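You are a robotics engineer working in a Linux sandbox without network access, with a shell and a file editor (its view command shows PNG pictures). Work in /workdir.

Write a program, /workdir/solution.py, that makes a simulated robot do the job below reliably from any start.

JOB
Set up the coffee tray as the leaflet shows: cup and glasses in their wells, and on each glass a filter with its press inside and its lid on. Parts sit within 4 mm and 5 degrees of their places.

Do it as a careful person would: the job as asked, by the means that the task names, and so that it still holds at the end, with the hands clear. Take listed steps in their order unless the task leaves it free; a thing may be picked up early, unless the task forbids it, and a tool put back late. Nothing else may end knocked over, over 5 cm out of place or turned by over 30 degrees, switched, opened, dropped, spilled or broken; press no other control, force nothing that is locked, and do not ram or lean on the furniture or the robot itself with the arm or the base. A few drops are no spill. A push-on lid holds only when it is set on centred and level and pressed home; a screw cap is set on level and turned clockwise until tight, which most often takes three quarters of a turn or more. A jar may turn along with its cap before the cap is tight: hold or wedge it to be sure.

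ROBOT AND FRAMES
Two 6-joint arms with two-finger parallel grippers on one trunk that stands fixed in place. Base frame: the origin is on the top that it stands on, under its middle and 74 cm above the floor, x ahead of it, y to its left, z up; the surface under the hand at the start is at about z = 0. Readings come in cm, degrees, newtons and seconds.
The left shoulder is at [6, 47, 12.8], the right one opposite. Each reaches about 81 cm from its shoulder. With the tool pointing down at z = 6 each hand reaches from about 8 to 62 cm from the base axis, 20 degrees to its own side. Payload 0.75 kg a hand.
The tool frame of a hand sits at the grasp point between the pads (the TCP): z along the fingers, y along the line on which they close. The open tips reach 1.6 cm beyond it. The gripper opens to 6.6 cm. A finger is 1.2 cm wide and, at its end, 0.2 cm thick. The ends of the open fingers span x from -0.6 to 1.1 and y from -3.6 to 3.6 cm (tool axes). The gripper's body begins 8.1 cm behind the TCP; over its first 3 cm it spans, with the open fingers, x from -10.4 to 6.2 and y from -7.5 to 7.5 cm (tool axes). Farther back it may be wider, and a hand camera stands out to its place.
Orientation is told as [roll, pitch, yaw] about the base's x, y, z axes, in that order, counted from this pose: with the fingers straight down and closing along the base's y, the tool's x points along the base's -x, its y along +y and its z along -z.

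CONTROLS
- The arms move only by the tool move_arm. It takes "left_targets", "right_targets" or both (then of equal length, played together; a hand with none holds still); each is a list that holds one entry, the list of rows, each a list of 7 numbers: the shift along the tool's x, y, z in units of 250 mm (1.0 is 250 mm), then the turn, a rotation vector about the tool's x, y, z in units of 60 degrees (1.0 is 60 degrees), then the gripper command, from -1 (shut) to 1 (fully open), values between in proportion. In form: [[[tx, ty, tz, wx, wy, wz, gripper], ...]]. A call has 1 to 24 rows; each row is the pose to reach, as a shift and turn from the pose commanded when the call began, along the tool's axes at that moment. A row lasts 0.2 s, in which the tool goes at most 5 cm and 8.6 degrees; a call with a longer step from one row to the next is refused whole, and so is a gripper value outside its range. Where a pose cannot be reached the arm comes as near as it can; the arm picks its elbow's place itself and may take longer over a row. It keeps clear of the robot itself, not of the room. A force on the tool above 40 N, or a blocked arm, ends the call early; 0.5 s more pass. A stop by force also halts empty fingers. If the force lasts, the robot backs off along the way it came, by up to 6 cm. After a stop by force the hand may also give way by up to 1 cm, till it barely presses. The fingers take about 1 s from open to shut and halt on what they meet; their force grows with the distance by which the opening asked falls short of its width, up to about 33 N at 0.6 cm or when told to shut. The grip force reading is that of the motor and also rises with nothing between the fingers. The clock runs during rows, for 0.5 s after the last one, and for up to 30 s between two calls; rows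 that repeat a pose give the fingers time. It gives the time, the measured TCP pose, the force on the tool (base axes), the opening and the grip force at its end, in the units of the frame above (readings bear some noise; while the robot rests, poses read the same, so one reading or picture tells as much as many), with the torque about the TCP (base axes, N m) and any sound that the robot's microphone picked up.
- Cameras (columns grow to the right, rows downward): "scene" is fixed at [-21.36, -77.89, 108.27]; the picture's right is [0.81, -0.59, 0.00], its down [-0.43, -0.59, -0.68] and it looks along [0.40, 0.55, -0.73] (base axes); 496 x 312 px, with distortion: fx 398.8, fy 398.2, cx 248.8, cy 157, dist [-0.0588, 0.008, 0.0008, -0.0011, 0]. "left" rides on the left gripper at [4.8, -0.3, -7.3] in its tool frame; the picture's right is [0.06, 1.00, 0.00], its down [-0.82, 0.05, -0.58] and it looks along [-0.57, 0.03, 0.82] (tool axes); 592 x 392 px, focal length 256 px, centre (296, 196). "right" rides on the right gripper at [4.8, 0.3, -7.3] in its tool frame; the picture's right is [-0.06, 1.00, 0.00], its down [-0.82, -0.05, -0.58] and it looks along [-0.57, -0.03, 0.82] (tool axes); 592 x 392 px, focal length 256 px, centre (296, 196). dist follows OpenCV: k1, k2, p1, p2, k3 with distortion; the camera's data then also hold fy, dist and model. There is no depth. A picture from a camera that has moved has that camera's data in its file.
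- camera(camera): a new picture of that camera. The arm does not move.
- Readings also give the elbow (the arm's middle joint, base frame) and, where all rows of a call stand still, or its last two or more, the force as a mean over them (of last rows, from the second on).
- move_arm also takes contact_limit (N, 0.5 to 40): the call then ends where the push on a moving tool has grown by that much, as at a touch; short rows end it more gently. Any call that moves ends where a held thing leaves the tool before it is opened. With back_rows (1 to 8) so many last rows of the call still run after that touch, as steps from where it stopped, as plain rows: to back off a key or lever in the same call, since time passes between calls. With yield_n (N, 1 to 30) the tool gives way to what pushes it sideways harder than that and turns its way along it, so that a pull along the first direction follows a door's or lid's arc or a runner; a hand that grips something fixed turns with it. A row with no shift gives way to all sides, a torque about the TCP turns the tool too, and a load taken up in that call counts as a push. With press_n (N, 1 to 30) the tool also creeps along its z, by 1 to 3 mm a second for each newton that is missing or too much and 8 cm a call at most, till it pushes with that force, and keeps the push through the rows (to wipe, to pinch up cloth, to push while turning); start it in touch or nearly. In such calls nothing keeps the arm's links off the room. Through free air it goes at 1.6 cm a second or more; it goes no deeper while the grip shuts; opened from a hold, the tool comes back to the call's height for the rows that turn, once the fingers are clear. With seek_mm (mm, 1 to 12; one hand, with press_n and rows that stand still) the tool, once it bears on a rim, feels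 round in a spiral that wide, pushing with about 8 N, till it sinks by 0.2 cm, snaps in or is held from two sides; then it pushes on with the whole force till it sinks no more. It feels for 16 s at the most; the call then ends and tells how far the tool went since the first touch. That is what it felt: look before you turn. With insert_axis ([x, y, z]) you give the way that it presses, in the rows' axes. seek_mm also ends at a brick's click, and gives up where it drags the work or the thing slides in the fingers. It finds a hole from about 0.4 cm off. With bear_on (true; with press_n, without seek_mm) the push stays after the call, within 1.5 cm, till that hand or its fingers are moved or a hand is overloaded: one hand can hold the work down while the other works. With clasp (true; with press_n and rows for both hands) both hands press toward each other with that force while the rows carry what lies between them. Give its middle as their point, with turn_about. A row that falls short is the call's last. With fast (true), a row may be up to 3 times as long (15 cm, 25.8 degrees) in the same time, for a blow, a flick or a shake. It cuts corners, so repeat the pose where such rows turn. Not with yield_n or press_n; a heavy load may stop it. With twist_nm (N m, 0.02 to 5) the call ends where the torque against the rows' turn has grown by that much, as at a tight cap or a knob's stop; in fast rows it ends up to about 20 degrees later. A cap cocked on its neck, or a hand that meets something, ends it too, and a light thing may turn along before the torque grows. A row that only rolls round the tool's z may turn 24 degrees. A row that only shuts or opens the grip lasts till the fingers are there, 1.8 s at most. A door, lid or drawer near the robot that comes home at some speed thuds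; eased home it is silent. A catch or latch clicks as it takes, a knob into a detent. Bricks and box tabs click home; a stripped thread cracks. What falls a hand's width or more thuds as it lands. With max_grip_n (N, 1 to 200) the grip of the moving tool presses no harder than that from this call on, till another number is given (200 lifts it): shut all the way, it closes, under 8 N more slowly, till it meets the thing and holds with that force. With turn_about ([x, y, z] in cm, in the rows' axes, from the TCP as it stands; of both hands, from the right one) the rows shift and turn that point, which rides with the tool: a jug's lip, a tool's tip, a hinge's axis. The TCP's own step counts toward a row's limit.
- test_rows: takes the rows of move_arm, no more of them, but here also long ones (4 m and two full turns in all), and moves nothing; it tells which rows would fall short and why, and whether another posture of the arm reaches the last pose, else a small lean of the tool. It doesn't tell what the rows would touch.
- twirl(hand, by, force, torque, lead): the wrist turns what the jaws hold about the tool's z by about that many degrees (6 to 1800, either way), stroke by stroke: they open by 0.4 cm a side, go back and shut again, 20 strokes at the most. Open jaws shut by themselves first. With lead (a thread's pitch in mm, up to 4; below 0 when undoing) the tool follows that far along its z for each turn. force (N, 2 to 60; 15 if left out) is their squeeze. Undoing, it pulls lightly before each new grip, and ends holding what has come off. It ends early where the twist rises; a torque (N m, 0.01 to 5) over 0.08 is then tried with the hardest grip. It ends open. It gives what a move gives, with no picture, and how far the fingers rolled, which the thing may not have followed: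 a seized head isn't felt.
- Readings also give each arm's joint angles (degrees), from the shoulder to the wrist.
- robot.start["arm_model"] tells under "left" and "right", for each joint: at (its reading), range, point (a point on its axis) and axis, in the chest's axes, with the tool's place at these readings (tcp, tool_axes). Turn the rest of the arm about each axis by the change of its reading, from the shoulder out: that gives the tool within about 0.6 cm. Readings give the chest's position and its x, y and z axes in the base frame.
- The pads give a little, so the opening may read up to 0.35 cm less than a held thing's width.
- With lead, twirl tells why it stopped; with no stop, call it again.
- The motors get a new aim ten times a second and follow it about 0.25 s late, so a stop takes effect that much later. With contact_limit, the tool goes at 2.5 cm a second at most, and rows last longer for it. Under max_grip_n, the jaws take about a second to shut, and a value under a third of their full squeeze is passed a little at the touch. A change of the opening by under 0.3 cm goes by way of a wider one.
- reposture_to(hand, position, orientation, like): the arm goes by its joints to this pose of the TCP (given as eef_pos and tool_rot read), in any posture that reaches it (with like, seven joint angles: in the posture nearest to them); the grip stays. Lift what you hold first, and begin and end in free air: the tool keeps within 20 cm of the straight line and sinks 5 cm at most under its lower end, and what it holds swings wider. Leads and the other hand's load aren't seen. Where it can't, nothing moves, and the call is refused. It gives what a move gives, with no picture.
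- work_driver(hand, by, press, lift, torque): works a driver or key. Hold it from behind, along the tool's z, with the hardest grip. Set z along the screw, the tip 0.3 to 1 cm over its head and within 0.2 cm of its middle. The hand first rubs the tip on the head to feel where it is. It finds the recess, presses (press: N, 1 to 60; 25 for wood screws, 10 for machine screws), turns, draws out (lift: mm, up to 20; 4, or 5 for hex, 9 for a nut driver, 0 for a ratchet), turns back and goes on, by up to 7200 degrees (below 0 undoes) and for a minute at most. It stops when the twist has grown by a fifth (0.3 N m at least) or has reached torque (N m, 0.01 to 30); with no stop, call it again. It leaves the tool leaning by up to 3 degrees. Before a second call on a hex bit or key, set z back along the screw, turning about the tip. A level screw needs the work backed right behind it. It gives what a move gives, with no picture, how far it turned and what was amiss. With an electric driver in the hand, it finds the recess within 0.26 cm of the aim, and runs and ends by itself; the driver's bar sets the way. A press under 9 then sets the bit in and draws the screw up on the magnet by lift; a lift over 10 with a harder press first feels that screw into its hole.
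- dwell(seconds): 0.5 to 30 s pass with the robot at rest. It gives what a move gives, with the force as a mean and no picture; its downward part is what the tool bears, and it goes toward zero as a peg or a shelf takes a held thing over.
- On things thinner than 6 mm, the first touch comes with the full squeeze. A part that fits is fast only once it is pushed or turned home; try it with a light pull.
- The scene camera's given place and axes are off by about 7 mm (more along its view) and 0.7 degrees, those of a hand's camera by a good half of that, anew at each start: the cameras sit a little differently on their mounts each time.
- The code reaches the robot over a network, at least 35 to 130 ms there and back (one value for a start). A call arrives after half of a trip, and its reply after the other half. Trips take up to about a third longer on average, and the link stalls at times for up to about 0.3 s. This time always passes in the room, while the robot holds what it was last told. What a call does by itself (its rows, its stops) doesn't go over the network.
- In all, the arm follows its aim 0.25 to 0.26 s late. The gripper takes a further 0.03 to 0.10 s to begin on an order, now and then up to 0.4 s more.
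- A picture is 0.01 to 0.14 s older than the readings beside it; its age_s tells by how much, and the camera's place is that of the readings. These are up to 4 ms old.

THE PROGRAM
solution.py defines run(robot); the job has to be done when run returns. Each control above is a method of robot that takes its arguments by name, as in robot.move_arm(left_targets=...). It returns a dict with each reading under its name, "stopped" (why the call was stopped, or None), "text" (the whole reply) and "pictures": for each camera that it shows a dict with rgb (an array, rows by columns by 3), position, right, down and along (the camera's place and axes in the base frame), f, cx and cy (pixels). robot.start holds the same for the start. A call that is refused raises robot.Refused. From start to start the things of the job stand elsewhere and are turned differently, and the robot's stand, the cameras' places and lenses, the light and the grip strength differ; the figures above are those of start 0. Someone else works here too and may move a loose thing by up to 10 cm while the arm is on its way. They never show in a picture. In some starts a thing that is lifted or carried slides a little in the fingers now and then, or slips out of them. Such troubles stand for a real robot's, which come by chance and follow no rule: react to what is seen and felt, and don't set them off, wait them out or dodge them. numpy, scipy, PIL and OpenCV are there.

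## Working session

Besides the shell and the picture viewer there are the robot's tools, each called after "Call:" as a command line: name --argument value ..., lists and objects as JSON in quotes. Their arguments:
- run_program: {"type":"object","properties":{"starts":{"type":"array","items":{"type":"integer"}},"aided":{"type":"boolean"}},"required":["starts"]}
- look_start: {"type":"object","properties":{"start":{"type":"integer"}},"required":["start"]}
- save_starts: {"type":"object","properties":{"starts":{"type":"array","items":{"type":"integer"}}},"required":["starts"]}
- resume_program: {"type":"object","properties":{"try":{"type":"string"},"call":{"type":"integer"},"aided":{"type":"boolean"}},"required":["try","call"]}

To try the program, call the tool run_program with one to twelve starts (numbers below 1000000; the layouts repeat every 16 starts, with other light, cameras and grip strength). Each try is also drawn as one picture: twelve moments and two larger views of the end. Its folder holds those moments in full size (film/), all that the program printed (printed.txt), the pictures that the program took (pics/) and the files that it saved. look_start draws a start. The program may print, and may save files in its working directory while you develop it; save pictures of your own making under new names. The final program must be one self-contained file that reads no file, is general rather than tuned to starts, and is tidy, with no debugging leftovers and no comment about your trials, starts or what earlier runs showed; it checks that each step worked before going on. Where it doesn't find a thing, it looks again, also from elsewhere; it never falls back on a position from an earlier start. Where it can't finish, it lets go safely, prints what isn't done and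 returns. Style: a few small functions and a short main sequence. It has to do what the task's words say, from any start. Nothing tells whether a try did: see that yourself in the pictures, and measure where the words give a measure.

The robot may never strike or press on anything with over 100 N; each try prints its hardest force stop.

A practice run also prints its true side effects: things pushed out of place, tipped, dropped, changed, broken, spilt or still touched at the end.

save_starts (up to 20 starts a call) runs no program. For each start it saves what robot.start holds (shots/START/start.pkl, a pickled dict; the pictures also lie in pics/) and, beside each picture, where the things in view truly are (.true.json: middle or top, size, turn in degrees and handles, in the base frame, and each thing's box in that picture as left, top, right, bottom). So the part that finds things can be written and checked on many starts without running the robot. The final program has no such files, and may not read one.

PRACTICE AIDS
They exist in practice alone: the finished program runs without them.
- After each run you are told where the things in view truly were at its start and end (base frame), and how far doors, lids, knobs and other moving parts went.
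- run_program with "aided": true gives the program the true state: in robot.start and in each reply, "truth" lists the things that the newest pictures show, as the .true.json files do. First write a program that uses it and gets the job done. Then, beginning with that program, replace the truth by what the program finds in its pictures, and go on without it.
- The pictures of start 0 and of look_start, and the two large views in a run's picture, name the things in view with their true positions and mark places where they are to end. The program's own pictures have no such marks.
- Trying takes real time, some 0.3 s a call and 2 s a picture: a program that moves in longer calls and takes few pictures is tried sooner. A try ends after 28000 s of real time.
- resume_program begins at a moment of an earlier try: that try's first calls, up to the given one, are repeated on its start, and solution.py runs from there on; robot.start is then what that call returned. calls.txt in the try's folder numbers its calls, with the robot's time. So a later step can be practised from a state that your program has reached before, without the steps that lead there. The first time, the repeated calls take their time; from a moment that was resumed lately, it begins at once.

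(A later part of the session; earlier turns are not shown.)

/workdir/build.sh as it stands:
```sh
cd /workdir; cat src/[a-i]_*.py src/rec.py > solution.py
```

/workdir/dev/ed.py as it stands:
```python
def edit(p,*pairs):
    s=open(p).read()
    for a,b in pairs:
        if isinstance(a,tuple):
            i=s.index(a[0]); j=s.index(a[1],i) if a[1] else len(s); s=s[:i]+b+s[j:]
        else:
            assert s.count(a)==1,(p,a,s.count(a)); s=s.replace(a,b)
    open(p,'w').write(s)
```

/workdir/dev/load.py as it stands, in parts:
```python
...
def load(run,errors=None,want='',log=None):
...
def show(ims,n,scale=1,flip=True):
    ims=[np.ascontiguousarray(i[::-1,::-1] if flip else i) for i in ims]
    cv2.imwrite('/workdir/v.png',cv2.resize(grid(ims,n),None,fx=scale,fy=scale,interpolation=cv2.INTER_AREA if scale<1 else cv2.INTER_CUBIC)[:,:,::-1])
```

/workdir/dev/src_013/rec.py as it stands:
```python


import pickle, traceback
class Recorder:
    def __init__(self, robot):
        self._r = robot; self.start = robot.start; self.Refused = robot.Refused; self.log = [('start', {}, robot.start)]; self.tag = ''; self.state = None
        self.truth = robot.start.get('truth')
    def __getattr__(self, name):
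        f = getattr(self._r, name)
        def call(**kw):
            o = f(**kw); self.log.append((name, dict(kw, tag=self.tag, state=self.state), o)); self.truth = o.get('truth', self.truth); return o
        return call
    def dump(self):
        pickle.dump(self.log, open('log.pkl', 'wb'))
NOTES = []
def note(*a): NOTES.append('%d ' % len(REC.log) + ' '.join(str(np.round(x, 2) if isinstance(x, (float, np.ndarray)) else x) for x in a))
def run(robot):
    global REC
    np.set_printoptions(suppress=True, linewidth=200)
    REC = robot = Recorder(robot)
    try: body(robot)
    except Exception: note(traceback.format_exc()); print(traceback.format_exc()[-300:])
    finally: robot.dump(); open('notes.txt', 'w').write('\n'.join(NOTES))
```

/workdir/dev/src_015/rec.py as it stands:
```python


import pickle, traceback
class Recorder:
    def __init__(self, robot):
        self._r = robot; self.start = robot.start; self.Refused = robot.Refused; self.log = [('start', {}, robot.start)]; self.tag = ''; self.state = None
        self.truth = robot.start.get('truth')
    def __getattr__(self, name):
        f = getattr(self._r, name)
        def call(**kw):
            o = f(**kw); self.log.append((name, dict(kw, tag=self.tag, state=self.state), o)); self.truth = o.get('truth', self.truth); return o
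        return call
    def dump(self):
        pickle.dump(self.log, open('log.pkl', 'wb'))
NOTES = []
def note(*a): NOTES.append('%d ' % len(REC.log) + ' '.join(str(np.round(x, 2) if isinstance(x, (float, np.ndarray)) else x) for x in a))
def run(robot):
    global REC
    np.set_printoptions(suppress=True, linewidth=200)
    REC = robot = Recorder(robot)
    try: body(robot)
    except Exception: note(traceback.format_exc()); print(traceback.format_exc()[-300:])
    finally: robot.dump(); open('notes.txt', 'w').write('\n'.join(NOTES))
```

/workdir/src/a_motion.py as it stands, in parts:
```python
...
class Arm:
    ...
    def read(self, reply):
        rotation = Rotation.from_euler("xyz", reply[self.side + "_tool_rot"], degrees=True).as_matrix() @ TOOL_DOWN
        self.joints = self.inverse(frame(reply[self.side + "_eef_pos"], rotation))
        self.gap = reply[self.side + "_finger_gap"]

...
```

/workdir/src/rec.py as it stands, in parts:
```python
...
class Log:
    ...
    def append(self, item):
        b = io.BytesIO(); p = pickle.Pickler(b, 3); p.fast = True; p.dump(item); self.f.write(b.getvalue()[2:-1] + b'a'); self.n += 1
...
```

Call:
run_program --starts '[100,101,102,103,104,105,106,107,108,109,110,111]'

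```text
start 100: the program ran to its end; ended at 556 s after 386 calls; force stops 0; side effects: none; picture: runs/028_start100/film.png
truly, at the start (base frame, cm): coffee tray middle [42.3, -4.8, 0.8], turned -86.0 degrees; coffee glass middle [37.0, 16.9, 3.9], turned -101.0 degrees; coffee filter middle [49.9, 37.8, 2.9], turned -128.0 degrees; filter press middle [45.3, 22.6, 1.9], turned 71.0 degrees; filter lid middle [29.6, 33.1, 1.7], turned 23.0 degrees; coffee glass middle [56.6, -31.3, 3.9], turned 15.0 degrees; coffee filter middle [37.6, -34.9, 2.9], turned 45.0 degrees; filter press middle [24.2, -18.1, 1.9], turned 157.0 degrees; filter lid middle [14.1, -34.5, 1.7], turned -92.0 degrees; green tea cup middle [28.2, 5.7, 2.2], turned 84.0 degrees; leaflet middle [67.5, 4.5, 13.3], turned -90.0 degrees
truly, at the end (base frame, cm): coffee tray middle [42.3, -4.8, 0.8], turned -86.0 degrees; coffee glass middle [42.8, 3.8, 4.7], turned -107.0 degrees; coffee filter middle [42.7, 3.8, 10.8], turned -166.0 degrees; filter lid middle [42.7, 3.8, 14.7], turned 2.0 degrees; coffee glass middle [43.9, -13.2, 4.7], turned 40.0 degrees; coffee filter middle [43.8, -13.2, 10.8], turned 66.0 degrees; filter lid middle [43.7, -13.3, 14.7], turned -109.0 degrees; green tea cup middle [39.6, -4.9, 3.0], turned 68.0 degrees
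The tray is set.

start 101: the program ran to its end; ended at 521 s after 340 calls; force stops 0; side effects: none; picture: runs/028_start101/film.png
truly, at the start (base frame, cm): coffee tray middle [41.2, 2.0, 0.8], turned -91.0 degrees; coffee glass middle [45.3, 24.0, 3.9], turned -45.0 degrees; coffee filter middle [22.2, 21.6, 2.9], turned 100.0 degrees; filter press middle [38.0, 40.9, 1.9], turned -17.0 degrees; filter lid middle [18.7, 34.6, 1.7], turned 52.0 degrees; coffee glass middle [17.3, -29.9, 3.9], turned 119.0 degrees; coffee filter middle [16.5, -14.9, 2.9], turned 152.0 degrees; filter press middle [53.3, 14.0, 1.9], turned -13.0 degrees; filter lid middle [44.6, -24.9, 1.7], turned 57.0 degrees; green tea cup middle [18.8, -4.2, 2.2], turned -70.0 degrees; leaflet middle [68.9, 7.8, 13.3], turned -86.0 degrees
truly, at the end (base frame, cm): coffee tray middle [41.2, 2.0, 0.8], turned -91.0 degrees; coffee glass middle [42.4, 10.4, 4.7], turned -59.0 degrees; coffee filter middle [42.4, 10.4, 10.8], turned 113.0 degrees; filter lid middle [42.3, 10.5, 14.7], turned 53.0 degrees; coffee glass middle [42.0, -6.5, 4.7], turned 111.0 degrees; coffee filter middle [41.9, -6.4, 10.8], turned 128.0 degrees; filter lid middle [41.8, -6.4, 14.7], turned 74.0 degrees; green tea cup middle [38.4, 1.9, 3.0], turned -48.0 degrees
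The tray is set.

start 102: the program ran to its end; ended at 661 s after 428 calls; force stops 0; side effects: none; picture: runs/028_start102/film.png
truly, at the start (base frame, cm): coffee tray middle [34.9, 3.0, 0.8], turned -91.0 degrees; coffee glass middle [13.1, 11.3, 3.9], turned -171.0 degrees; coffee filter middle [44.7, 26.0, 2.9], turned -94.0 degrees; filter press middle [11.6, 21.5, 1.9], turned -129.0 degrees; filter lid middle [27.0, 39.3, 1.7], turned -26.0 degrees; coffee glass middle [41.5, -38.6, 3.9], turned -123.0 degrees; coffee filter middle [34.5, -21.7, 2.9], turned -28.0 degrees; filter press middle [47.2, 1.9, 1.9], turned -2.0 degrees; filter lid middle [21.7, -30.7, 1.7], turned -97.0 degrees; green tea cup middle [20.5, -17.8, 2.2], turned 92.0 degrees; leaflet middle [61.7, -2.5, 13.3], turned -91.0 degrees
truly, at the end (base frame, cm): coffee tray middle [34.9, 3.0, 0.8], turned -91.0 degrees; coffee glass middle [36.1, 11.5, 4.7], turned -141.0 degrees; coffee filter middle [36.0, 11.6, 10.8], turned -116.0 degrees; filter lid middle [35.9, 11.7, 14.7], turned -56.0 degrees; coffee glass middle [35.7, -5.5, 4.7], turned -81.0 degrees; coffee filter middle [35.6, -5.4, 10.8], turned -15.0 degrees; filter lid middle [35.6, -5.3, 14.7], turned -85.0 degrees; green tea cup middle [32.1, 3.1, 3.0], turned 92.0 degrees
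the press is not where it was
The tray is set.

start 103: the program ran to its end; ended at 533 s after 357 calls; force stops 0; side effects: none; picture: runs/028_start103/film.png
truly, at the start (base frame, cm): coffee tray middle [31.9, 3.1, 0.8], turned -86.0 degrees; coffee glass middle [34.5, 24.8, 3.9], turned 64.0 degrees; coffee filter middle [51.8, 30.6, 2.9], turned -96.0 degrees; filter press middle [31.0, 36.9, 1.9], turned -5.0 degrees; filter lid middle [23.7, 24.3, 1.7], turned 95.0 degrees; coffee glass middle [43.6, -35.3, 3.9], turned -172.0 degrees; coffee filter middle [25.6, -25.0, 2.9], turned -167.0 degrees; filter press middle [46.9, -1.3, 1.9], turned 115.0 degrees; filter lid middle [19.5, -42.3, 1.7], turned -31.0 degrees; green tea cup middle [16.9, -4.7, 2.2], turned 108.0 degrees; leaflet middle [63.1, -3.2, 13.3], turned -85.0 degrees
truly, at the end (base frame, cm): coffee tray middle [31.9, 3.1, 0.8], turned -86.0 degrees; coffee glass middle [32.3, 11.7, 4.7], turned 49.0 degrees; coffee filter middle [32.2, 11.6, 10.8], turned -130.0 degrees; filter lid middle [32.1, 11.7, 14.7], turned 93.0 degrees; coffee glass middle [33.6, -5.2, 4.7], turned -133.0 degrees; coffee filter middle [33.6, -5.1, 10.8], turned -158.0 degrees; filter lid middle [33.6, -5.1, 14.7], turned 10.0 degrees; green tea cup middle [29.1, 2.9, 3.0], turned 124.0 degrees
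The tray is set.

start 104: the program ran to its end; ended at 705 s after 451 calls; force stops 0; side effects: none; picture: runs/028_start104/film.png
truly, at the start (base frame, cm): coffee tray middle [31.2, 4.5, 0.8], turned -96.0 degrees; coffee glass middle [51.0, 31.4, 3.9], turned 21.0 degrees; coffee filter middle [15.0, 19.8, 2.9], turned -164.0 degrees; filter press middle [36.6, 28.9, 1.9], turned 104.0 degrees; filter lid middle [12.0, 34.7, 1.7], turned -82.0 degrees; coffee glass middle [6.9, -10.6, 3.9], turned -156.0 degrees; coffee filter middle [18.6, -30.7, 2.9], turned 9.0 degrees; filter press middle [37.4, -24.7, 1.9], turned 128.0 degrees; filter lid middle [45.8, -27.2, 1.7], turned -167.0 degrees; green tea cup middle [18.7, -18.6, 2.2], turned -119.0 degrees; leaflet middle [59.3, 3.8, 13.3], turned -92.0 degrees
truly, at the end (base frame, cm): coffee tray middle [31.2, 4.5, 0.8], turned -96.0 degrees; coffee glass middle [33.0, 12.9, 4.7], turned -26.0 degrees; coffee filter middle [32.9, 12.9, 10.8], turned -147.0 degrees; filter lid middle [32.8, 13.0, 14.7], turned -68.0 degrees; coffee glass middle [31.3, -4.0, 4.7], turned 177.0 degrees; coffee filter middle [31.4, -3.9, 10.8], turned 22.0 degrees; filter lid middle [31.4, -4.0, 14.7], turned -137.0 degrees; green tea cup middle [28.4, 4.7, 3.0], turned -79.0 degrees
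the tray is not where it was
The tray is set.

start 105: the program ran to its end; ended at 552 s after 351 calls; force stops 0; side effects: none; picture: runs/028_start105/film.png
truly, at the start (base frame, cm): coffee tray middle [25.5, 3.5, 0.8], turned -89.0 degrees; coffee glass middle [31.4, 48.9, 3.9], turned -56.0 degrees; coffee filter middle [5.2, 22.5, 2.9], turned 117.0 degrees; filter press middle [37.9, 17.8, 1.9], turned 72.0 degrees; filter lid middle [30.3, 25.9, 1.7], turned 102.0 degrees; coffee glass middle [38.0, -23.0, 3.9], turned -137.0 degrees; coffee filter middle [49.9, -24.7, 2.9], turned 175.0 degrees; filter press middle [29.2, -15.7, 1.9], turned -79.0 degrees; filter lid middle [28.0, -24.2, 1.7], turned -113.0 degrees; green tea cup middle [11.0, -3.1, 2.2], turned 27.0 degrees; leaflet middle [59.2, 2.5, 13.3], turned -90.0 degrees
truly, at the end (base frame, cm): coffee tray middle [25.5, 3.5, 0.8], turned -89.0 degrees; coffee glass middle [26.3, 12.0, 4.7], turned -116.0 degrees; coffee filter middle [26.2, 11.9, 10.8], turned 150.0 degrees; filter lid middle [26.2, 11.9, 14.7], turned 78.0 degrees; coffee glass middle [26.7, -5.1, 4.7], turned -110.0 degrees; coffee filter middle [26.7, -5.1, 10.8], turned -134.0 degrees; filter lid middle [26.6, -5.1, 14.7], turned -97.0 degrees; green tea cup middle [22.7, 3.4, 3.0], turned 15.0 degrees
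The tray is set.

start 106: the program ran to its end; ended at 614 s after 416 calls; force stops 0; side effects: none; picture: runs/028_start106/film.png
truly, at the start (base frame, cm): coffee tray middle [33.1, -11.2, 0.8], turned -98.0 degrees; coffee glass middle [43.4, 29.0, 3.9], turned -121.0 degrees; coffee filter middle [19.4, 32.3, 2.9], turned -55.0 degrees; filter press middle [46.4, 10.5, 1.9], turned -24.0 degrees; filter lid middle [24.5, 15.9, 1.7], turned 102.0 degrees; coffee glass middle [41.5, -44.4, 3.9], turned -108.0 degrees; coffee filter middle [42.7, -33.7, 2.9], turned 86.0 degrees; filter press middle [15.8, -34.9, 1.9], turned 77.0 degrees; filter lid middle [14.5, -18.6, 1.7], turned -76.0 degrees; green tea cup middle [11.1, -3.1, 2.2], turned 130.0 degrees; leaflet middle [64.6, -18.1, 13.3], turned -85.0 degrees
truly, at the end (base frame, cm): coffee tray middle [33.1, -11.2, 0.8], turned -98.0 degrees; coffee glass middle [35.2, -2.9, 4.7], turned -155.0 degrees; coffee filter middle [35.1, -3.0, 10.8], turned -21.0 degrees; filter lid middle [35.0, -3.0, 14.7], turned 96.0 degrees; coffee glass middle [32.9, -19.7, 4.7], turned -67.0 degrees; coffee filter middle [32.9, -19.7, 10.8], turned 101.0 degrees; filter lid middle [32.9, -19.7, 14.7], turned -103.0 degrees; green tea cup middle [30.2, -10.8, 3.0], turned 100.0 degrees
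the lid is not where it was
The tray is set.

start 107: the program ran to its end; ended at 649 s after 438 calls; force stops 0; side effects: none; picture: runs/028_start107/film.png
truly, at the start (base frame, cm): coffee tray middle [32.0, -4.7, 0.8], turned -110.0 degrees; coffee glass middle [50.7, 25.2, 3.9], turned -29.0 degrees; coffee filter middle [36.8, 21.1, 2.9], turned -142.0 degrees; filter press middle [32.9, 35.3, 1.9], turned -71.0 degrees; filter lid middle [13.3, 30.9, 1.7], turned 160.0 degrees; coffee glass middle [43.5, -41.9, 3.9], turned -85.0 degrees; coffee filter middle [24.1, -27.6, 2.9], turned -97.0 degrees; filter press middle [5.0, -25.8, 1.9], turned -89.0 degrees; filter lid middle [5.1, -10.4, 1.7], turned 161.0 degrees; green tea cup middle [34.3, -32.4, 2.2], turned 177.0 degrees; leaflet middle [59.4, -8.3, 13.3], turned -92.0 degrees
truly, at the end (base frame, cm): coffee tray middle [32.0, -4.7, 0.8], turned -110.0 degrees; coffee glass middle [35.8, 3.0, 4.7], turned -62.0 degrees; coffee filter middle [35.8, 3.0, 10.8], turned -156.0 degrees; filter lid middle [35.8, 3.0, 14.7], turned 169.0 degrees; coffee glass middle [30.2, -13.0, 4.7], turned -38.0 degrees; coffee filter middle [30.1, -13.1, 10.8], turned -93.0 degrees; filter lid middle [30.1, -13.1, 14.7], turned 138.0 degrees; green tea cup middle [29.4, -3.7, 3.0], turned -149.0 degrees
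the filter slipped out of the fingers
The tray is set.

start 108: the program ran to its end; ended at 745 s after 484 calls; force stops 0; side effects: none; picture: runs/028_start108/film.png
truly, at the start (base frame, cm): coffee tray middle [23.5, -1.0, 0.8], turned 54.0 degrees; coffee glass middle [44.3, 0.3, 3.9], turned 71.0 degrees; coffee filter middle [20.0, 26.3, 2.9], turned -113.0 degrees; filter press middle [38.0, 19.6, 1.9], turned 153.0 degrees; filter lid middle [38.2, 33.2, 1.7], turned 131.0 degrees; coffee glass middle [39.7, -32.4, 3.9], turned -180.0 degrees; coffee filter middle [31.6, -23.0, 2.9], turned -90.0 degrees; filter press middle [22.7, -33.5, 1.9], turned 172.0 degrees; filter lid middle [43.9, -15.3, 1.7], turned -117.0 degrees; green tea cup middle [17.1, -23.4, 2.2], turned -150.0 degrees; leaflet middle [63.0, 4.6, 13.3], turned -95.0 degrees
truly, at the end (base frame, cm): coffee tray middle [23.5, -1.0, 0.8], turned 54.0 degrees; coffee glass middle [27.7, 6.5, 4.7], turned 60.0 degrees; coffee filter middle [27.6, 6.5, 10.8], turned -118.0 degrees; filter lid middle [27.6, 6.5, 14.7], turned 94.0 degrees; coffee glass middle [17.7, -7.3, 4.7], turned -130.0 degrees; coffee filter middle [17.7, -7.3, 10.8], turned -59.0 degrees; filter lid middle [17.7, -7.3, 14.7], turned -90.0 degrees; green tea cup middle [25.7, -2.7, 3.0], turned -155.0 degrees
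the press is not where it was
The tray is set.

start 109: the program ran to its end; ended at 510 s after 341 calls; force stops 0; side effects: none; picture: runs/028_start109/film.png
truly, at the start (base frame, cm): coffee tray middle [41.1, -4.7, 0.8], turned -93.0 degrees; coffee glass middle [53.4, 24.3, 3.9], turned -144.0 degrees; coffee filter middle [20.2, 1.1, 2.9], turned 25.0 degrees; filter press middle [37.8, 24.8, 1.9], turned 93.0 degrees; filter lid middle [33.4, 36.8, 1.7], turned 69.0 degrees; coffee glass middle [56.2, -40.8, 3.9], turned -61.0 degrees; coffee filter middle [27.0, -38.1, 2.9], turned -122.0 degrees; filter press middle [40.2, -30.0, 1.9], turned 28.0 degrees; filter lid middle [52.8, -25.2, 1.7], turned 4.0 degrees; green tea cup middle [18.4, -15.5, 2.2], turned -52.0 degrees; leaflet middle [70.3, -6.9, 13.3], turned -94.0 degrees
truly, at the end (base frame, cm): coffee tray middle [41.1, -4.7, 0.8], turned -93.0 degrees; coffee glass middle [42.7, 3.8, 4.7], turned -168.0 degrees; coffee filter middle [42.6, 3.7, 10.8], turned 52.0 degrees; filter lid middle [42.6, 3.8, 14.7], turned 39.0 degrees; coffee glass middle [41.7, -13.2, 4.7], turned -25.0 degrees; coffee filter middle [41.8, -13.2, 10.8], turned -103.0 degrees; filter lid middle [41.8, -13.3, 14.7], turned 28.0 degrees; green tea cup middle [38.5, -4.5, 3.0], turned -64.0 degrees
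The tray is set.

start 110: the program ran to its end; ended at 625 s after 416 calls; force stops 0; side effects: none; picture: runs/028_start110/film.png
truly, at the start (base frame, cm): coffee tray middle [44.0, 8.0, 0.8], turned -87.0 degrees; coffee glass middle [51.0, 36.5, 3.9], turned -146.0 degrees; coffee filter middle [16.0, 15.0, 2.9], turned 165.0 degrees; filter press middle [48.8, 49.5, 1.9], turned 35.0 degrees; filter lid middle [38.8, 32.2, 1.7], turned 161.0 degrees; coffee glass middle [39.7, -40.4, 3.9], turned -57.0 degrees; coffee filter middle [47.3, -17.2, 2.9], turned -127.0 degrees; filter press middle [33.9, -22.5, 1.9], turned 82.0 degrees; filter lid middle [35.7, -31.2, 1.7], turned -94.0 degrees; green tea cup middle [22.8, -11.4, 2.2], turned 68.0 degrees; leaflet middle [68.1, -0.4, 13.3], turned -98.0 degrees
truly, at the end (base frame, cm): coffee tray middle [44.0, 8.0, 0.8], turned -87.0 degrees; coffee glass middle [44.5, 16.4, 4.7], turned -171.0 degrees; coffee filter middle [44.5, 16.4, 10.8], turned -161.0 degrees; filter lid middle [44.4, 16.5, 14.7], turned 151.0 degrees; coffee glass middle [45.5, -0.5, 4.7], turned -18.0 degrees; coffee filter middle [45.4, -0.6, 10.8], turned -114.0 degrees; filter lid middle [45.4, -0.6, 14.7], turned -76.0 degrees; green tea cup middle [41.3, 7.7, 3.0], turned 98.0 degrees
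the cup is not where it was
The tray is set.

start 111: the program ran to its end; ended at 836 s after 519 calls; force stops 0; side effects: none; picture: runs/028_start111/film.png
truly, at the start (base frame, cm): coffee tray middle [33.6, -6.8, 0.8], turned -89.0 degrees; coffee glass middle [58.9, 19.2, 3.9], turned 138.0 degrees; coffee filter middle [20.8, 24.6, 2.9], turned 128.0 degrees; filter press middle [45.8, -13.7, 1.9], turned 38.0 degrees; filter lid middle [39.1, 21.6, 1.7], turned -57.0 degrees; coffee glass middle [42.4, -45.2, 3.9], turned -37.0 degrees; coffee filter middle [29.4, -29.2, 2.9], turned -62.0 degrees; filter press middle [45.3, -32.4, 1.9], turned 90.0 degrees; filter lid middle [5.8, -23.1, 1.7], turned 9.0 degrees; green tea cup middle [18.9, 7.5, 2.2], turned -43.0 degrees; leaflet middle [62.6, -13.2, 13.3], turned -91.0 degrees
truly, at the end (base frame, cm): coffee tray middle [33.6, -6.8, 0.8], turned -89.0 degrees; coffee glass middle [34.5, 1.7, 4.7], turned 108.0 degrees; coffee filter middle [34.6, 1.6, 10.8], turned 127.0 degrees; filter lid middle [34.6, 1.7, 14.7], turned -76.0 degrees; coffee glass middle [34.8, -15.2, 4.7], turned 8.0 degrees; coffee filter middle [34.9, -15.2, 10.8], turned -52.0 degrees; filter lid middle [34.9, -15.3, 14.7], turned -34.0 degrees; green tea cup middle [30.8, -6.8, 3.0], turned -87.0 degrees
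the cup is not where it was
a glass was not found
The tray is set.
```

```bash
cd /workdir; ls runs/028_start100 runs/028_start100/film; cat dev/ev.py; cat runs/028_start111/printed.txt
```

```text
runs/028_start100:
calls.txt
film
film.png
pics
printed.txt
solution.py

runs/028_start100/film:
00_0s.png
01_24s.png
02_48s.png
03_72s.png
04_111s.png
05_142s.png
06_192s.png
07_240s.png
08_301s.png
09_376s.png
10_462s.png
11_556s.png
"""judge aided runs from the last truth of every thing"""
import sys,glob,pickle,numpy as np
Z={'green tea cup':.8,'coffee glass':.8,'coffee filter':7.9,'filter press':10.5,'filter lid':13.05}
C={'green tea cup':3.0,'coffee glass':4.7,'coffee filter':10.8,'filter press':12.4,'filter lid':14.7}
def judge(run):
    log=pickle.load(open(run+'/log.pkl','rb')); notes=open(run+'/notes.txt').read().split('\n'); seen={}
    T=[t for l in log if l[0]=='camera' for t in l[2].get('truth',[])]
    tr=[t for t in T if t['name']=='coffee tray']
    if not tr: return 'unaided'
    tr=tr[-1]; a=np.radians(tr['yaw']); R=np.array([[np.cos(a),-np.sin(a)],[np.sin(a),np.cos(a)]]); W=[tr['centre'][:2]+R@w for w in ((8.5,1),(-8.5,1),(0,-2.8))]
    for t in T:
        if t['name'] in Z and abs(t['centre'][2]-C[t['name']])<1.2:
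            d=[np.hypot(*(w-t['centre'][:2])) for w in W]; k=int(np.argmin(d))
            if d[k]<1.5: seen[k,list(Z).index(t['name'])]=(d[k],t['centre'][2]-C[t['name']],t['tilt'])
    return '%d '%len(seen)+' '.join('%s%.1f%s'%('cgfpl'[k[1]],10*v[0],'' if abs(v[1])<.16 and v[2]<2 else '(dz%.1f t%d)'%v[1:]) for k,v in sorted(seen.items()))+' | '+'; '.join(n.replace('SETBACK the','') for n in notes if 'SETBACK' in n or 'Error' in n)[:150]
for pat in sys.argv[1:]:
    for r in sorted([r[:-10] for r in glob.glob('/workdir/runs/%s_*/notes.txt'%pat)],key=lambda r:int(r.split('start')[1])): print(r.split('start')[-1],judge(r))
the cup is not where it was
a glass was not found
The tray is set.
```

View /workdir/runs/028_start111/film.png

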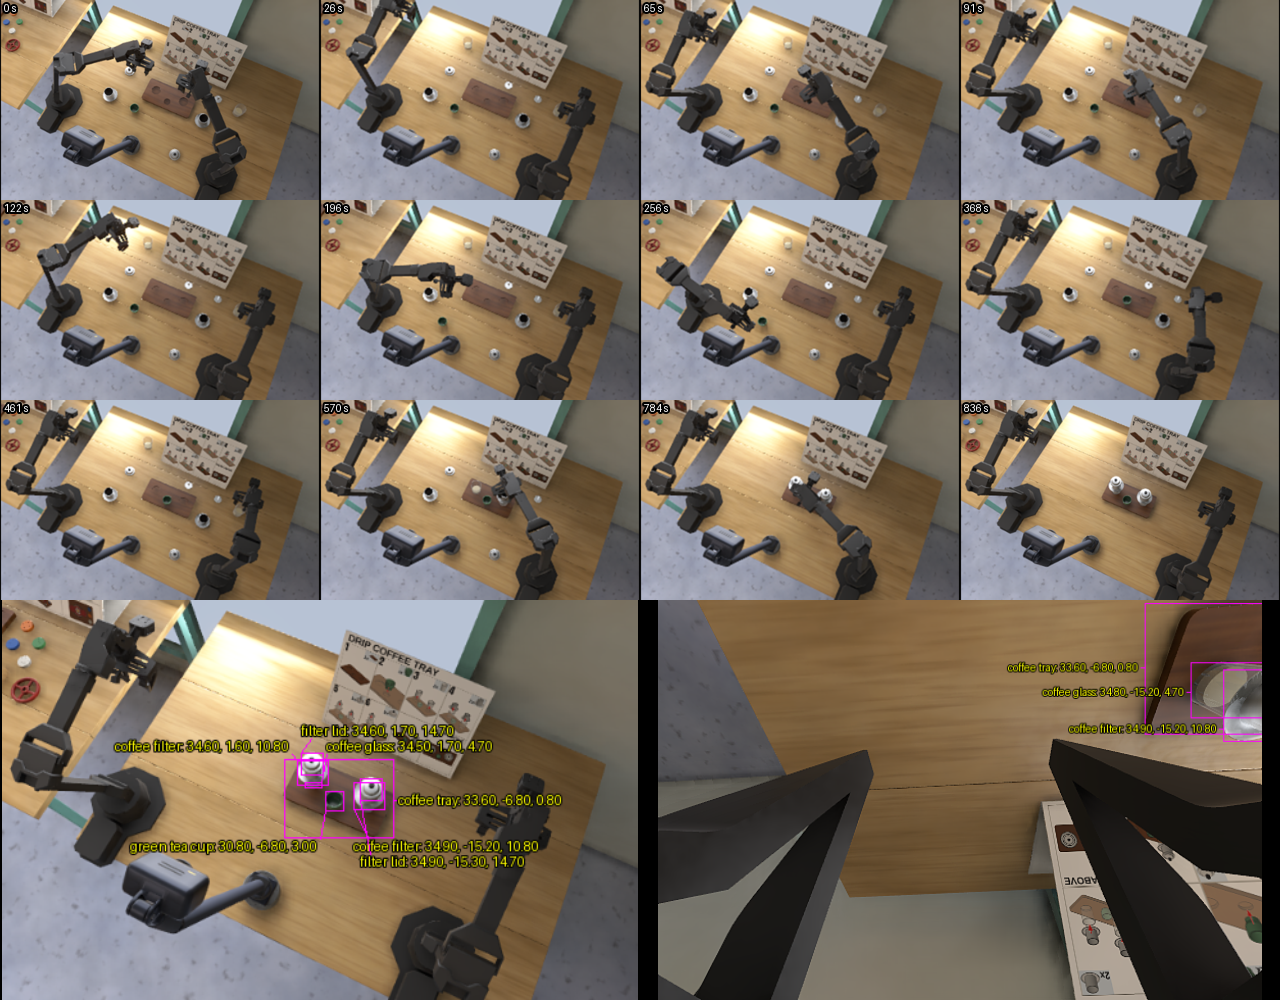

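```bash
cd /workdir; cat > dev/end.py <<'E'
"""offsets (mm) from lines: start tx ty yaw | g f l | g f l | cup   (x y z each)"""
import sys,numpy as np
for l in sys.stdin:
    v=[float(x) for x in l.replace('|',' ').replace(',',' ').split()]
    if not v: continue
    s,tx,ty,yaw=v[:4]; P=np.array(v[4:]).reshape(-1,3); a=np.radians(yaw); R=np.array([[np.cos(a),-np.sin(a)],[np.sin(a),np.cos(a)]])
    W=np.array([[tx,ty]+R@w for w in ((8.5,1),(-8.5,1),(0,-2.8))])
    d=[np.hypot(*(W-p[:2]).T).min()*10 for p in P]; dz=[10*np.abs(p[2]-np.array([3,4.7,10.8,14.7])).min() for p in P]
    print(int(s),len(P),np.round(d,1),'max %.1f mm, dz %.1f'%(max(d),max(dz)))
E
python3 dev/end.py <<'E'
100 42.3 -4.8 -86 | 42.8 3.8 4.7 42.7 3.8 10.8 42.7 3.8 14.7 43.9 -13.2 4.7 43.8 -13.2 10.8 43.7 -13.3 14.7 39.6 -4.9 3.0
101 41.2 2.0 -91 | 42.4 10.4 4.7 42.4 10.4 10.8 42.3 10.5 14.7 42.0 -6.5 4.7 41.9 -6.4 10.8 41.8 -6.4 14.7 38.4 1.9 3.0
102 34.9 3.0 -91 | 36.1 11.5 4.7 36.0 11.6 10.8 35.9 11.7 14.7 35.7 -5.5 4.7 35.6 -5.4 10.8 35.6 -5.3 14.7 32.1 3.1 3.0
103 31.9 3.1 -86 | 32.3 11.7 4.7 32.2 11.6 10.8 32.1 11.7 14.7 33.6 -5.2 4.7 33.6 -5.1 10.8 33.6 -5.1 14.7 29.1 2.9 3.0
104 31.2 4.5 -96 | 33.0 12.9 4.7 32.9 12.9 10.8 32.8 13.0 14.7 31.3 -4.0 4.7 31.4 -3.9 10.8 31.4 -4.0 14.7 28.4 4.7 3.0
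105 25.5 3.5 -89 | 26.3 12.0 4.7 26.2 11.9 10.8 26.2 11.9 14.7 26.7 -5.1 4.7 26.7 -5.1 10.8 26.6 -5.1 14.7 22.7 3.4 3.0
106 33.1 -11.2 -98 | 35.2 -2.9 4.7 35.1 -3.0 10.8 35.0 -3.0 14.7 32.9 -19.7 4.7 32.9 -19.7 10.8 32.9 -19.7 14.7 30.2 -10.8 3.0
107 32.0 -4.7 -110 | 35.8 3.0 4.7 35.8 3.0 10.8 35.8 3.0 14.7 30.2 -13.0 4.7 30.1 -13.1 10.8 30.1 -13.1 14.7 29.4 -3.7 3.0
108 23.5 -1.0 54 | 27.7 6.5 4.7 27.6 6.5 10.8 27.6 6.5 14.7 17.7 -7.3 4.7 17.7 -7.3 10.8 17.7 -7.3 14.7 25.7 -2.7 3.0
109 41.1 -4.7 -93 | 42.7 3.8 4.7 42.6 3.7 10.8 42.6 3.8 14.7 41.7 -13.2 4.7 41.8 -13.2 10.8 41.8 -13.3 14.7 38.5 -4.5 3.0
110 44.0 8.0 -87 | 44.5 16.4 4.7 44.5 16.4 10.8 44.4 16.5 14.7 45.5 -0.5 4.7 45.4 -0.6 10.8 45.4 -0.6 14.7 41.3 7.7 3.0
111 33.6 -6.8 -89 | 34.5 1.7 4.7 34.6 1.6 10.8 34.6 1.7 14.7 34.8 -15.2 4.7 34.9 -15.2 10.8 34.9 -15.3 14.7 30.8 -6.8 3.0
E
for s in 104 107 111; do echo == $s; ls runs/028_start$s/pics | wc -l; done; head -5 runs/028_start104/calls.txt | cut -c1-200; ls runs/028_start104/pics | head -8
```

```text
100 7 [1.1 0.5 0.5 0.1 0.9 2.1 1.3] max 2.1 mm, dz 0.0
101 7 [1.  1.  0.5 0.5 1.9 2.8 1.5] max 2.8 mm, dz 0.0
102 7 [0.6 1.3 2.6 0.5 1.9 2.6 0.5] max 2.6 mm, dz 0.0
103 7 [0.5 1.2 2.1 1.5 2.4 2.4 0.1] max 2.4 mm, dz 0.0
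104 7 [1.  1.9 3.2 0.6 1.8 1.1 0.9] max 3.2 mm, dz 0.0
105 7 [0.5 1.9 1.9 1.3 1.3 1.3 0.5] max 1.9 mm, dz 0.0
106 7 [0.8 1.9 2.8 0.6 0.6 0.6 1.3] max 2.8 mm, dz 0.0
107 7 [0.7 0.7 0.7 1.7 1.  1.  0.5] max 1.7 mm, dz 0.0
108 7 [0.4 0.9 0.9 0.1 0.1 0.1 0.8] max 0.9 mm, dz 0.0
109 7 [1.7 0.7 0.9 0.6 1.5 1.6 2. ] max 2.0 mm, dz 0.0
110 7 [1.5 1.5 1.6 0.9 1.7 1.7 1.8] max 1.8 mm, dz 0.0
111 7 [0.5 1.9 1.5 1.  1.7 1.5 0.5] max 1.9 mm, dz 0.0
== 104
372
== 107
364
== 111
434
1 3.8 s move_arm
2 7.5 s move_arm
3 8.9 s move_arm
4 9.1 s camera
5 11.1 s move_arm
000_left.json
000_left.png
000_right.json
000_right.png
000_scene.json
000_scene.png
005_left.json
005_left.png
```

```bash
cd /workdir; cat runs/028_start104/pics/005_left.json | head -c 600; echo; cat > dev/bias.py <<'E'
"""offset of each part from its base, in the placing arm's radial frame (mm)"""
import sys,glob,pickle,numpy as np
C={'green tea cup':3.0,'coffee glass':4.7,'coffee filter':10.8,'filter press':12.4,'filter lid':14.7}
K={'cup':0,'glass':1,'filter':2,'press':3,'lid':4}
rows=[]
for pat in sys.argv[1:]:
  for f in sorted(glob.glob('/workdir/runs/%s_*/notes.txt'%pat)):
    run=f[:-10]; log=pickle.load(open(run+'/log.pkl','rb'))
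    T=[t for l in log if l[0]=='camera' for t in l[2].get('truth',[])]
    tr=[t for t in T if t['name']=='coffee tray']
    if not tr: continue
    tr=tr[-1]; a=np.radians(tr['yaw']); R=np.array([[np.cos(a),-np.sin(a)],[np.sin(a),np.cos(a)]]); W=[tr['centre'][:2]+R@w for w in ((8.5,1),(-8.5,1),(0,-2.8))]
    seen={}; by={}
    for t in T:
        if t['name'] in C and abs(t['centre'][2]-C[t['name']])<.3:
            d=[np.hypot(*(w-t['centre'][:2])) for w in W]; k=int(np.argmin(d))
            if d[k]<1.5: seen[k,list(C).index(t['name'])]=np.array(t['centre'][:2])
    for l in log:
        if l[0]=='camera' and l[1]['tag'].startswith('down'):
            side=l[1]['camera']; p=l[2]['pictures'][side]; pos=np.array(p['position']); r=np.array(p['right']); 
            k=int(np.argmin([np.hypot(*(w-pos[:2]+3*np.array([-r[1],r[0]]))) for w in W[:2]])) if 'cup' not in l[1]['tag'] else 2
            by[k,K[l[1]['tag'].split()[1]]]=(side,r[:2]/np.hypot(*r[:2]))
    for (k,j),p in seen.items():
        base=W[k] if j<2 else seen.get((k,1)) if j==2 else seen.get((k,2))
        if base is None or (k,j) not in by: continue
        side,r=by[k,j]; fw=np.array([-r[1],r[0]]); d=(p-base)*10
        rows.append((j,side=='right',d@fw,d@r,np.hypot(*(p-W[k]))*10))
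    del log
rows=np.array(rows); np.save('/workdir/dev/bias.npy',rows)
for name,j in K.items():
    for s in (0,1):
        r=rows[(rows[:,0]==j)&(rows[:,1]==s)]
        print(name,'LR'[s],len(r),'ahead %.2f±%.2f right %.2f±%.2f'%(r[:,2].mean(),r[:,2].std(),r[:,3].mean(),r[:,3].std()),'rel max %.1f'%np.hypot(r[:,2],r[:,3]).max(),'abs',np.round(np.percentile(r[:,4],[50,90,100]),1))
E
python3 dev/bias.py 019 020 027
```

```text
{"position": [23.42, 46.83, 36.47], "right": [-0.0592, 0.9983, 0.0064], "down": [0.9126, 0.0515, 0.4057], "along": [0.4047, 0.0298, -0.914], "f": 255.7, "cx": 296.0, "cy": 196.0, "age_s": 0.041}
cup L 7 ahead -0.66±0.82 right -0.13±0.56 rel max 1.9 abs [1.1 1.7 1.9]
cup R 29 ahead -0.61±0.83 right -0.02±0.51 rel max 1.8 abs [1.1 1.7 1.8]
glass L 36 ahead -0.35±0.66 right -0.02±0.76 rel max 1.7 abs [1.  1.5 1.7]
glass R 36 ahead -0.50±0.75 right 0.03±0.76 rel max 2.5 abs [0.9 1.9 2.5]
filter L 35 ahead 0.16±0.81 right -0.37±0.68 rel max 2.2 abs [1.2 2.2 2.7]
filter R 37 ahead -0.09±0.65 right -0.04±0.61 rel max 1.4 abs [1.5 2.2 3. ]
press L 35 ahead 0.33±0.78 right -0.29±0.61 rel max 2.0 abs [1.7 3.1 3.5]
press R 35 ahead 0.10±0.75 right 0.11±0.54 rel max 1.4 abs [1.7 2.9 3.2]
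lid L 35 ahead 0.51±0.49 right -0.01±0.59 rel max 1.4 abs [1.5 2.6 3.1]
lid R 35 ahead 0.60±0.60 right 0.03±0.50 rel max 2.0 abs [1.6 2.5 3. ]
```

```bash
cd /workdir; python3 - <<'E'
import pickle
log=pickle.load(open('runs/027_start61/log.pkl','rb'))
T=[t for l in log if l[0]=='camera' for t in l[2].get('truth',[])]
for t in T[-4:]: print(t)
E
python3 dev/ev.py 027
```

```text
{'name': 'filter press', 'centre': [41.6, -13.3, 12.4], 'size': [4.4, 4.4, 3.7], 'yaw': 45.0, 'tilt': 0, 'foot_top_z': [10.5, 14.2]}
{'name': 'filter lid', 'centre': [41.7, -13.3, 14.7], 'size': [6.0, 6.0, 3.3], 'yaw': 28.0, 'tilt': 0, 'foot_top_z': [13.0, 16.3]}
{'name': 'green tea cup', 'centre': [38.4, -4.5, 3.0], 'size': [5.0, 5.0, 4.4], 'yaw': -68.0, 'tilt': 0, 'foot_top_z': [0.8, 5.2]}
{'name': 'leaflet', 'centre': [70.3, -6.9, 13.3], 'size': [42.0, 19.3, 26.5], 'yaw': -94.0, 'tilt': 0, 'foot_top_z': [0.0, 26.5]}
61 9 g0.6 f0.8 p0.8 l0.8 g0.8 f0.8 p0.8 l0.8 c1.1 | 355  lid is no longer in its place; 420  lid is no longer in its place; 522  lid is no longer in its place; 619  lid is no longer in its place; 715  l
64 9 g2.5 f2.0 p2.0 l1.9 g1.0 f1.5 p3.0 l1.2 c0.9 | 69  cup is not where it was
67 9 g0.6 f0.4 p0.4 l0.9 g0.8 f1.6 p2.6 l1.6 c1.5 | 
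73 9 g0.9 f0.9 p0.9 l1.5 g1.5 f2.5 p3.5 l2.5 c1.1 | 342  lid is no longer in its place
74 9 g1.7 f1.7 p1.7 l1.7 g0.7 f1.2 p0.3 l1.3 c1.8 | 100  glass is not where it was
75 9 g1.0 f1.7 p1.7 l1.7 g1.6 f0.7 p1.6 l0.7 c0.7 | 
76 9 g0.7 f1.6 p1.6 l1.6 g0.9 f0.9 p2.2 l0.1 c1.5 | 139  glass is not where it was; 232  filter slipped out of the fingers
77 9 g0.6 f0.6 p2.0 l0.8 g1.7 f0.9 p1.7 l0.8 c1.8 | 66  cup is not where it was
78 9 g0.9 f1.6 p2.1 l2.1 g1.5 f1.5 p2.5 l2.1 c0.5 | 
79 9 g1.0 f1.0 p1.0 l0.6 g1.3 f1.3 p2.2 l1.5 c1.1 | 
80 9 g2.0 f3.0 p2.9 l2.9 g1.5 f1.5 p2.3 l2.4 c1.6 | 136  glass is not where it was
81 9 g0.9 f1.3 p2.7 l2.7 g0.5 f1.2 p1.8 l1.8 c0.1 | 69  cup is not where it was
```

```bash
cd /workdir; cat > dev/pm.py <<'E'
"""montage of the picture taken after each press was let go; stdin as for end.py"""
import sys,glob,json,numpy as np,cv2
tiles=[]
for l in sys.stdin:
    v=[float(x) for x in l.replace('|',' ').split()]
    if not v: continue
    s=int(v[0]); run=glob.glob('/workdir/runs/%s_start%d'%(sys.argv[1],s))[0]; F=np.array(v[1:]).reshape(2,2)
    calls=[c.split() for c in open(run+'/calls.txt')]; seq=''.join('C' if c[3].startswith('camera') else 'M' for c in calls)
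    for f in F:
        hits=[]
        for i in range(4,len(seq)):
            if seq[i-4:i+1]!='CMMMC': continue
            for j in glob.glob(run+'/pics/%03d_*.json'%int(calls[i][0])):
                c=json.load(open(j)); d=np.r_[f,12.5]-c['position']
                if np.hypot(*d[:2])<14 and c['position'][2]>22:
                    u=c['f']*np.array([d@c['right'],d@c['down']])/(d@c['along'])+[c['cx'],c['cy']]
                    if abs(u[0]-296)<40: hits.append((j,u))
        j,u=hits[-2]; im=cv2.imread(j[:-4]+'png'); t=cv2.resize(cv2.getRectSubPix(im,(130,130),tuple(map(float,u))),(200,200),interpolation=cv2.INTER_CUBIC)
        cv2.putText(t,'%d #%s'%(s,j.split('/')[-1][:3]),(3,14),0,.5,(0,255,255),1); tiles.append(t)
while len(tiles)%6: tiles.append(0*tiles[0])
cv2.imwrite('/workdir/v.png',np.vstack([np.hstack(tiles[i:i+6]) for i in range(0,len(tiles),6)]))
E
python3 dev/pm.py 028 <<'E'
100 42.7 3.8 43.8 -13.2
101 42.4 10.4 41.9 -6.4
102 36.0 11.6 35.6 -5.4
103 32.2 11.6 33.6 -5.1
104 32.9 12.9 31.4 -3.9
105 26.2 11.9 26.7 -5.1
106 35.1 -3.0 32.9 -19.7
107 35.8 3.0 30.1 -13.1
108 27.6 6.5 17.7 -7.3
109 42.6 3.7 41.8 -13.2
110 44.5 16.4 45.4 -0.6
111 34.6 1.6 34.9 -15.2
E
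```

```text
Traceback (most recent call last):
  File "/workdir/dev/pm.py", line 18, in <module>
    j,u=hits[-2]; im=cv2.imread(j[:-4]+'png'); t=cv2.resize(cv2.getRectSubPix(im,(130,130),tuple(map(float,u))),(200,200),interpolation=cv2.INTER_CUBIC)
        ~~~~^^^^
IndexError: list index out of range
```

View /workdir/v.png

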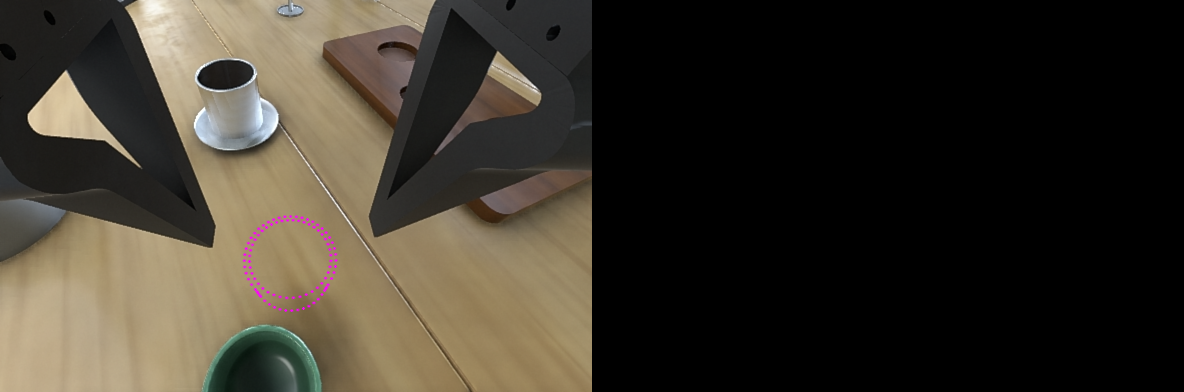

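```bash
cd /workdir; sed -n 1,6p runs/028_start100/calls.txt; python3 - <<'E'
calls=[c.split() for c in open('/workdir/runs/028_start100/calls.txt')]
print(''.join('C' if 'camera' in c[3] else 'M' for c in calls))
E
ls runs/028_start100/pics | tail -30 | tr '\n' ' '
```

```text
1 3.8 s move_arm
2 6.9 s move_arm
3 8.3 s move_arm
4 8.3 s camera
5 10.3 s move_arm
6 10.4 s camera
MMMCMCMCMCMCMCMCMCMCMMCMCMCMCMCMMMCMCMCMCMCMCMCMCMCMMCMCMCMCMCMMMMCMCMCMCMCMCMCMMCMCMMCMCMCMCMCMCMCMCMMMCMCMCMCMCMCMMCMCMMCMCMCMCMCMMMCMMCMCMCMCMMCMCMMCMCMCMCMCMMMCMMMCMCMCMCMCMMCMCMMCMCMCMCMMMCMMCMCMCMCMMCMCMMCMCMCMMMCMMMCMCMCMCMCMMCMCMMCMCMCMCMCMCMCMMMCMMCMCMCMCMCMMCMCMMCMCMCMCMCMCMCMCMMMCMMMCMCMCMCMMCMCMMCMCMCMCMCMMMCMMCMCMCMCMMCMCMMCMCMCMCMCMCMCMCMCMCMMMCMMMMMCMCMCMMMCMCMCMMMMCMM
386_left.json 386_left.png 389_left.json 389_left.png 391_left.json 391_left.png 393_left.json 393_left.png 395_left.json 395_left.png 397_left.json 397_left.png 399_left.json 399_left.png 403_left.json 403_left.png 410_right.json 410_right.png 412_right.json 412_right.png 414_right.json 414_right.png 418_right.json 418_right.png 420_right.json 420_right.png 422_right.json 422_right.png 428_left.json 428_left.png 
```

```bash
cd /workdir; python3 - <<'E'
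exec(open('dev/ed.py').read())
edit('dev/pm.py',("glob.glob(run+'/pics/%03d_*.json'%int(calls[i][0])):","[J[seq[:i].count('C')]]:"),("    for f in F:\n","    J=sorted([j for j in glob.glob(run+'/pics/*.json') if '/000_' not in j],key=lambda j:int(j.split('/')[-1].split('_')[0])); assert len(J)==seq.count('C')\n    for f in F:\n"))
E
python3 dev/pm.py 028 <<'E'
100 42.7 3.8 43.8 -13.2
101 42.4 10.4 41.9 -6.4
102 36.0 11.6 35.6 -5.4
103 32.2 11.6 33.6 -5.1
104 32.9 12.9 31.4 -3.9
105 26.2 11.9 26.7 -5.1
106 35.1 -3.0 32.9 -19.7
107 35.8 3.0 30.1 -13.1
108 27.6 6.5 17.7 -7.3
109 42.6 3.7 41.8 -13.2
110 44.5 16.4 45.4 -0.6
111 34.6 1.6 34.9 -15.2
E
```

```text
(no output)
```

View /workdir/v.png

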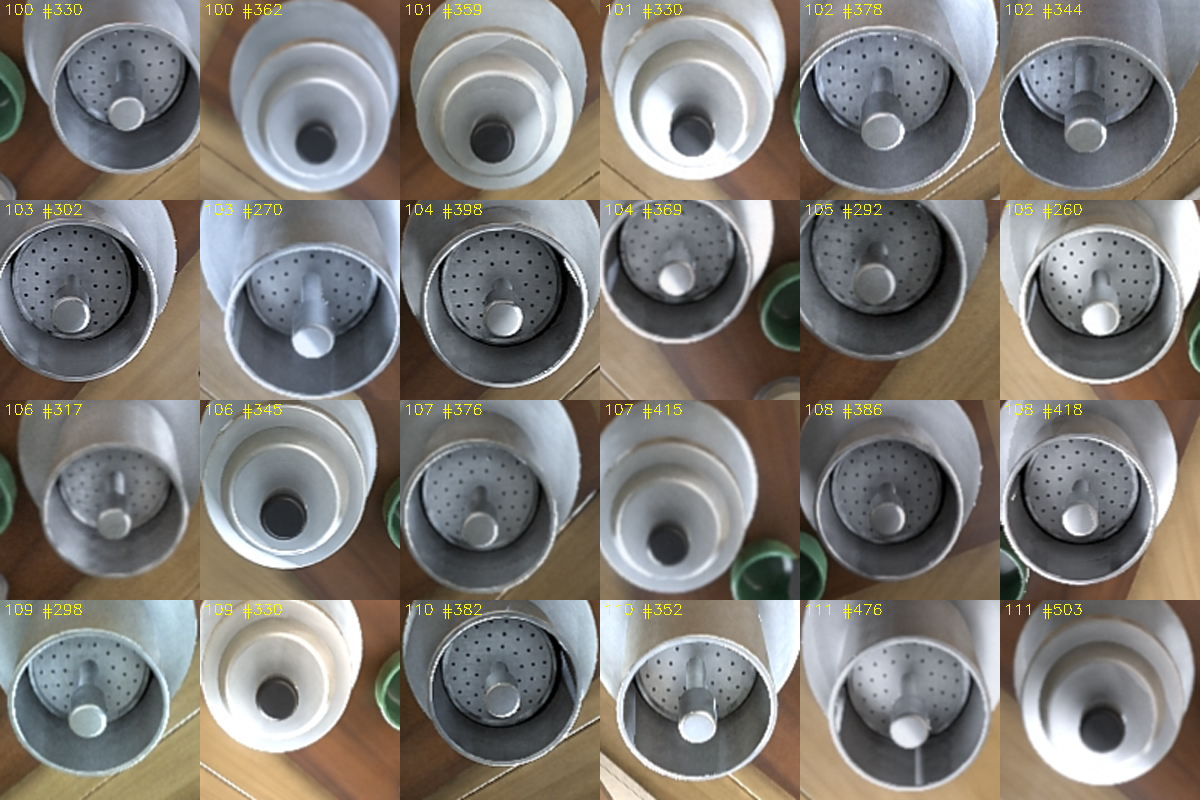

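```bash
cd /workdir; python3 - <<'E'
exec(open('dev/ed.py').read())
edit('dev/pm.py',("        j,u=hits[-2];","        last=seq.rfind('CMMMC',0,len(seq)-22); print(s,[h[0].split('/')[-1][:3] for h in hits]); hits=[h for h in hits if J.index(h[0])<seq[:len(seq)-int(sys.argv[2])].count('C')]\n        j,u=hits[-2];"))
E
python3 dev/pm.py 028 22 <<'E'
100 42.7 3.8 43.8 -13.2
101 42.4 10.4 41.9 -6.4
106 35.1 -3.0 32.9 -19.7
107 35.8 3.0 30.1 -13.1
109 42.6 3.7 41.8 -13.2
111 34.6 1.6 34.9 -15.2
E
```

```text
100 ['252', '330', '403']
100 ['225', '291', '362', '418']
101 ['240', '298', '359', '378']
101 ['209', '267', '330', '373']
106 ['255', '317', '427']
106 ['216', '287', '345', '444']
107 ['309', '376', '445']
107 ['282', '346', '415', '465']
109 ['235', '298', '356']
109 ['202', '265', '330', '371']
111 ['422', '476', '535']
111 ['396', '451', '503', '552']
```

View /workdir/v.png

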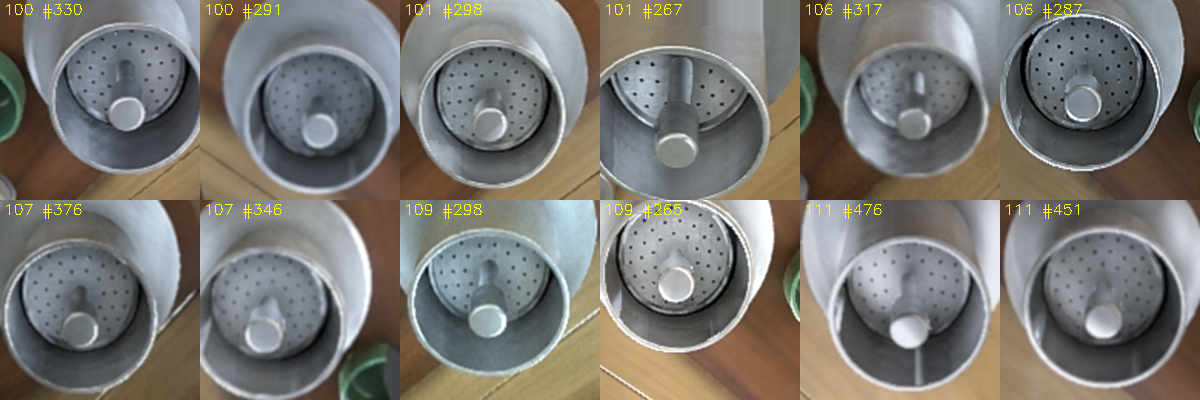

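```bash
cd /workdir; sh build.sh; grep -n "chance = \|^RELAY = " solution.py
```

```text
1479:    chance = 0.0; kinds = ('cup', 'glass', 'filter', 'press', 'lid'); span = (3, 36)
1497:RELAY = False
```

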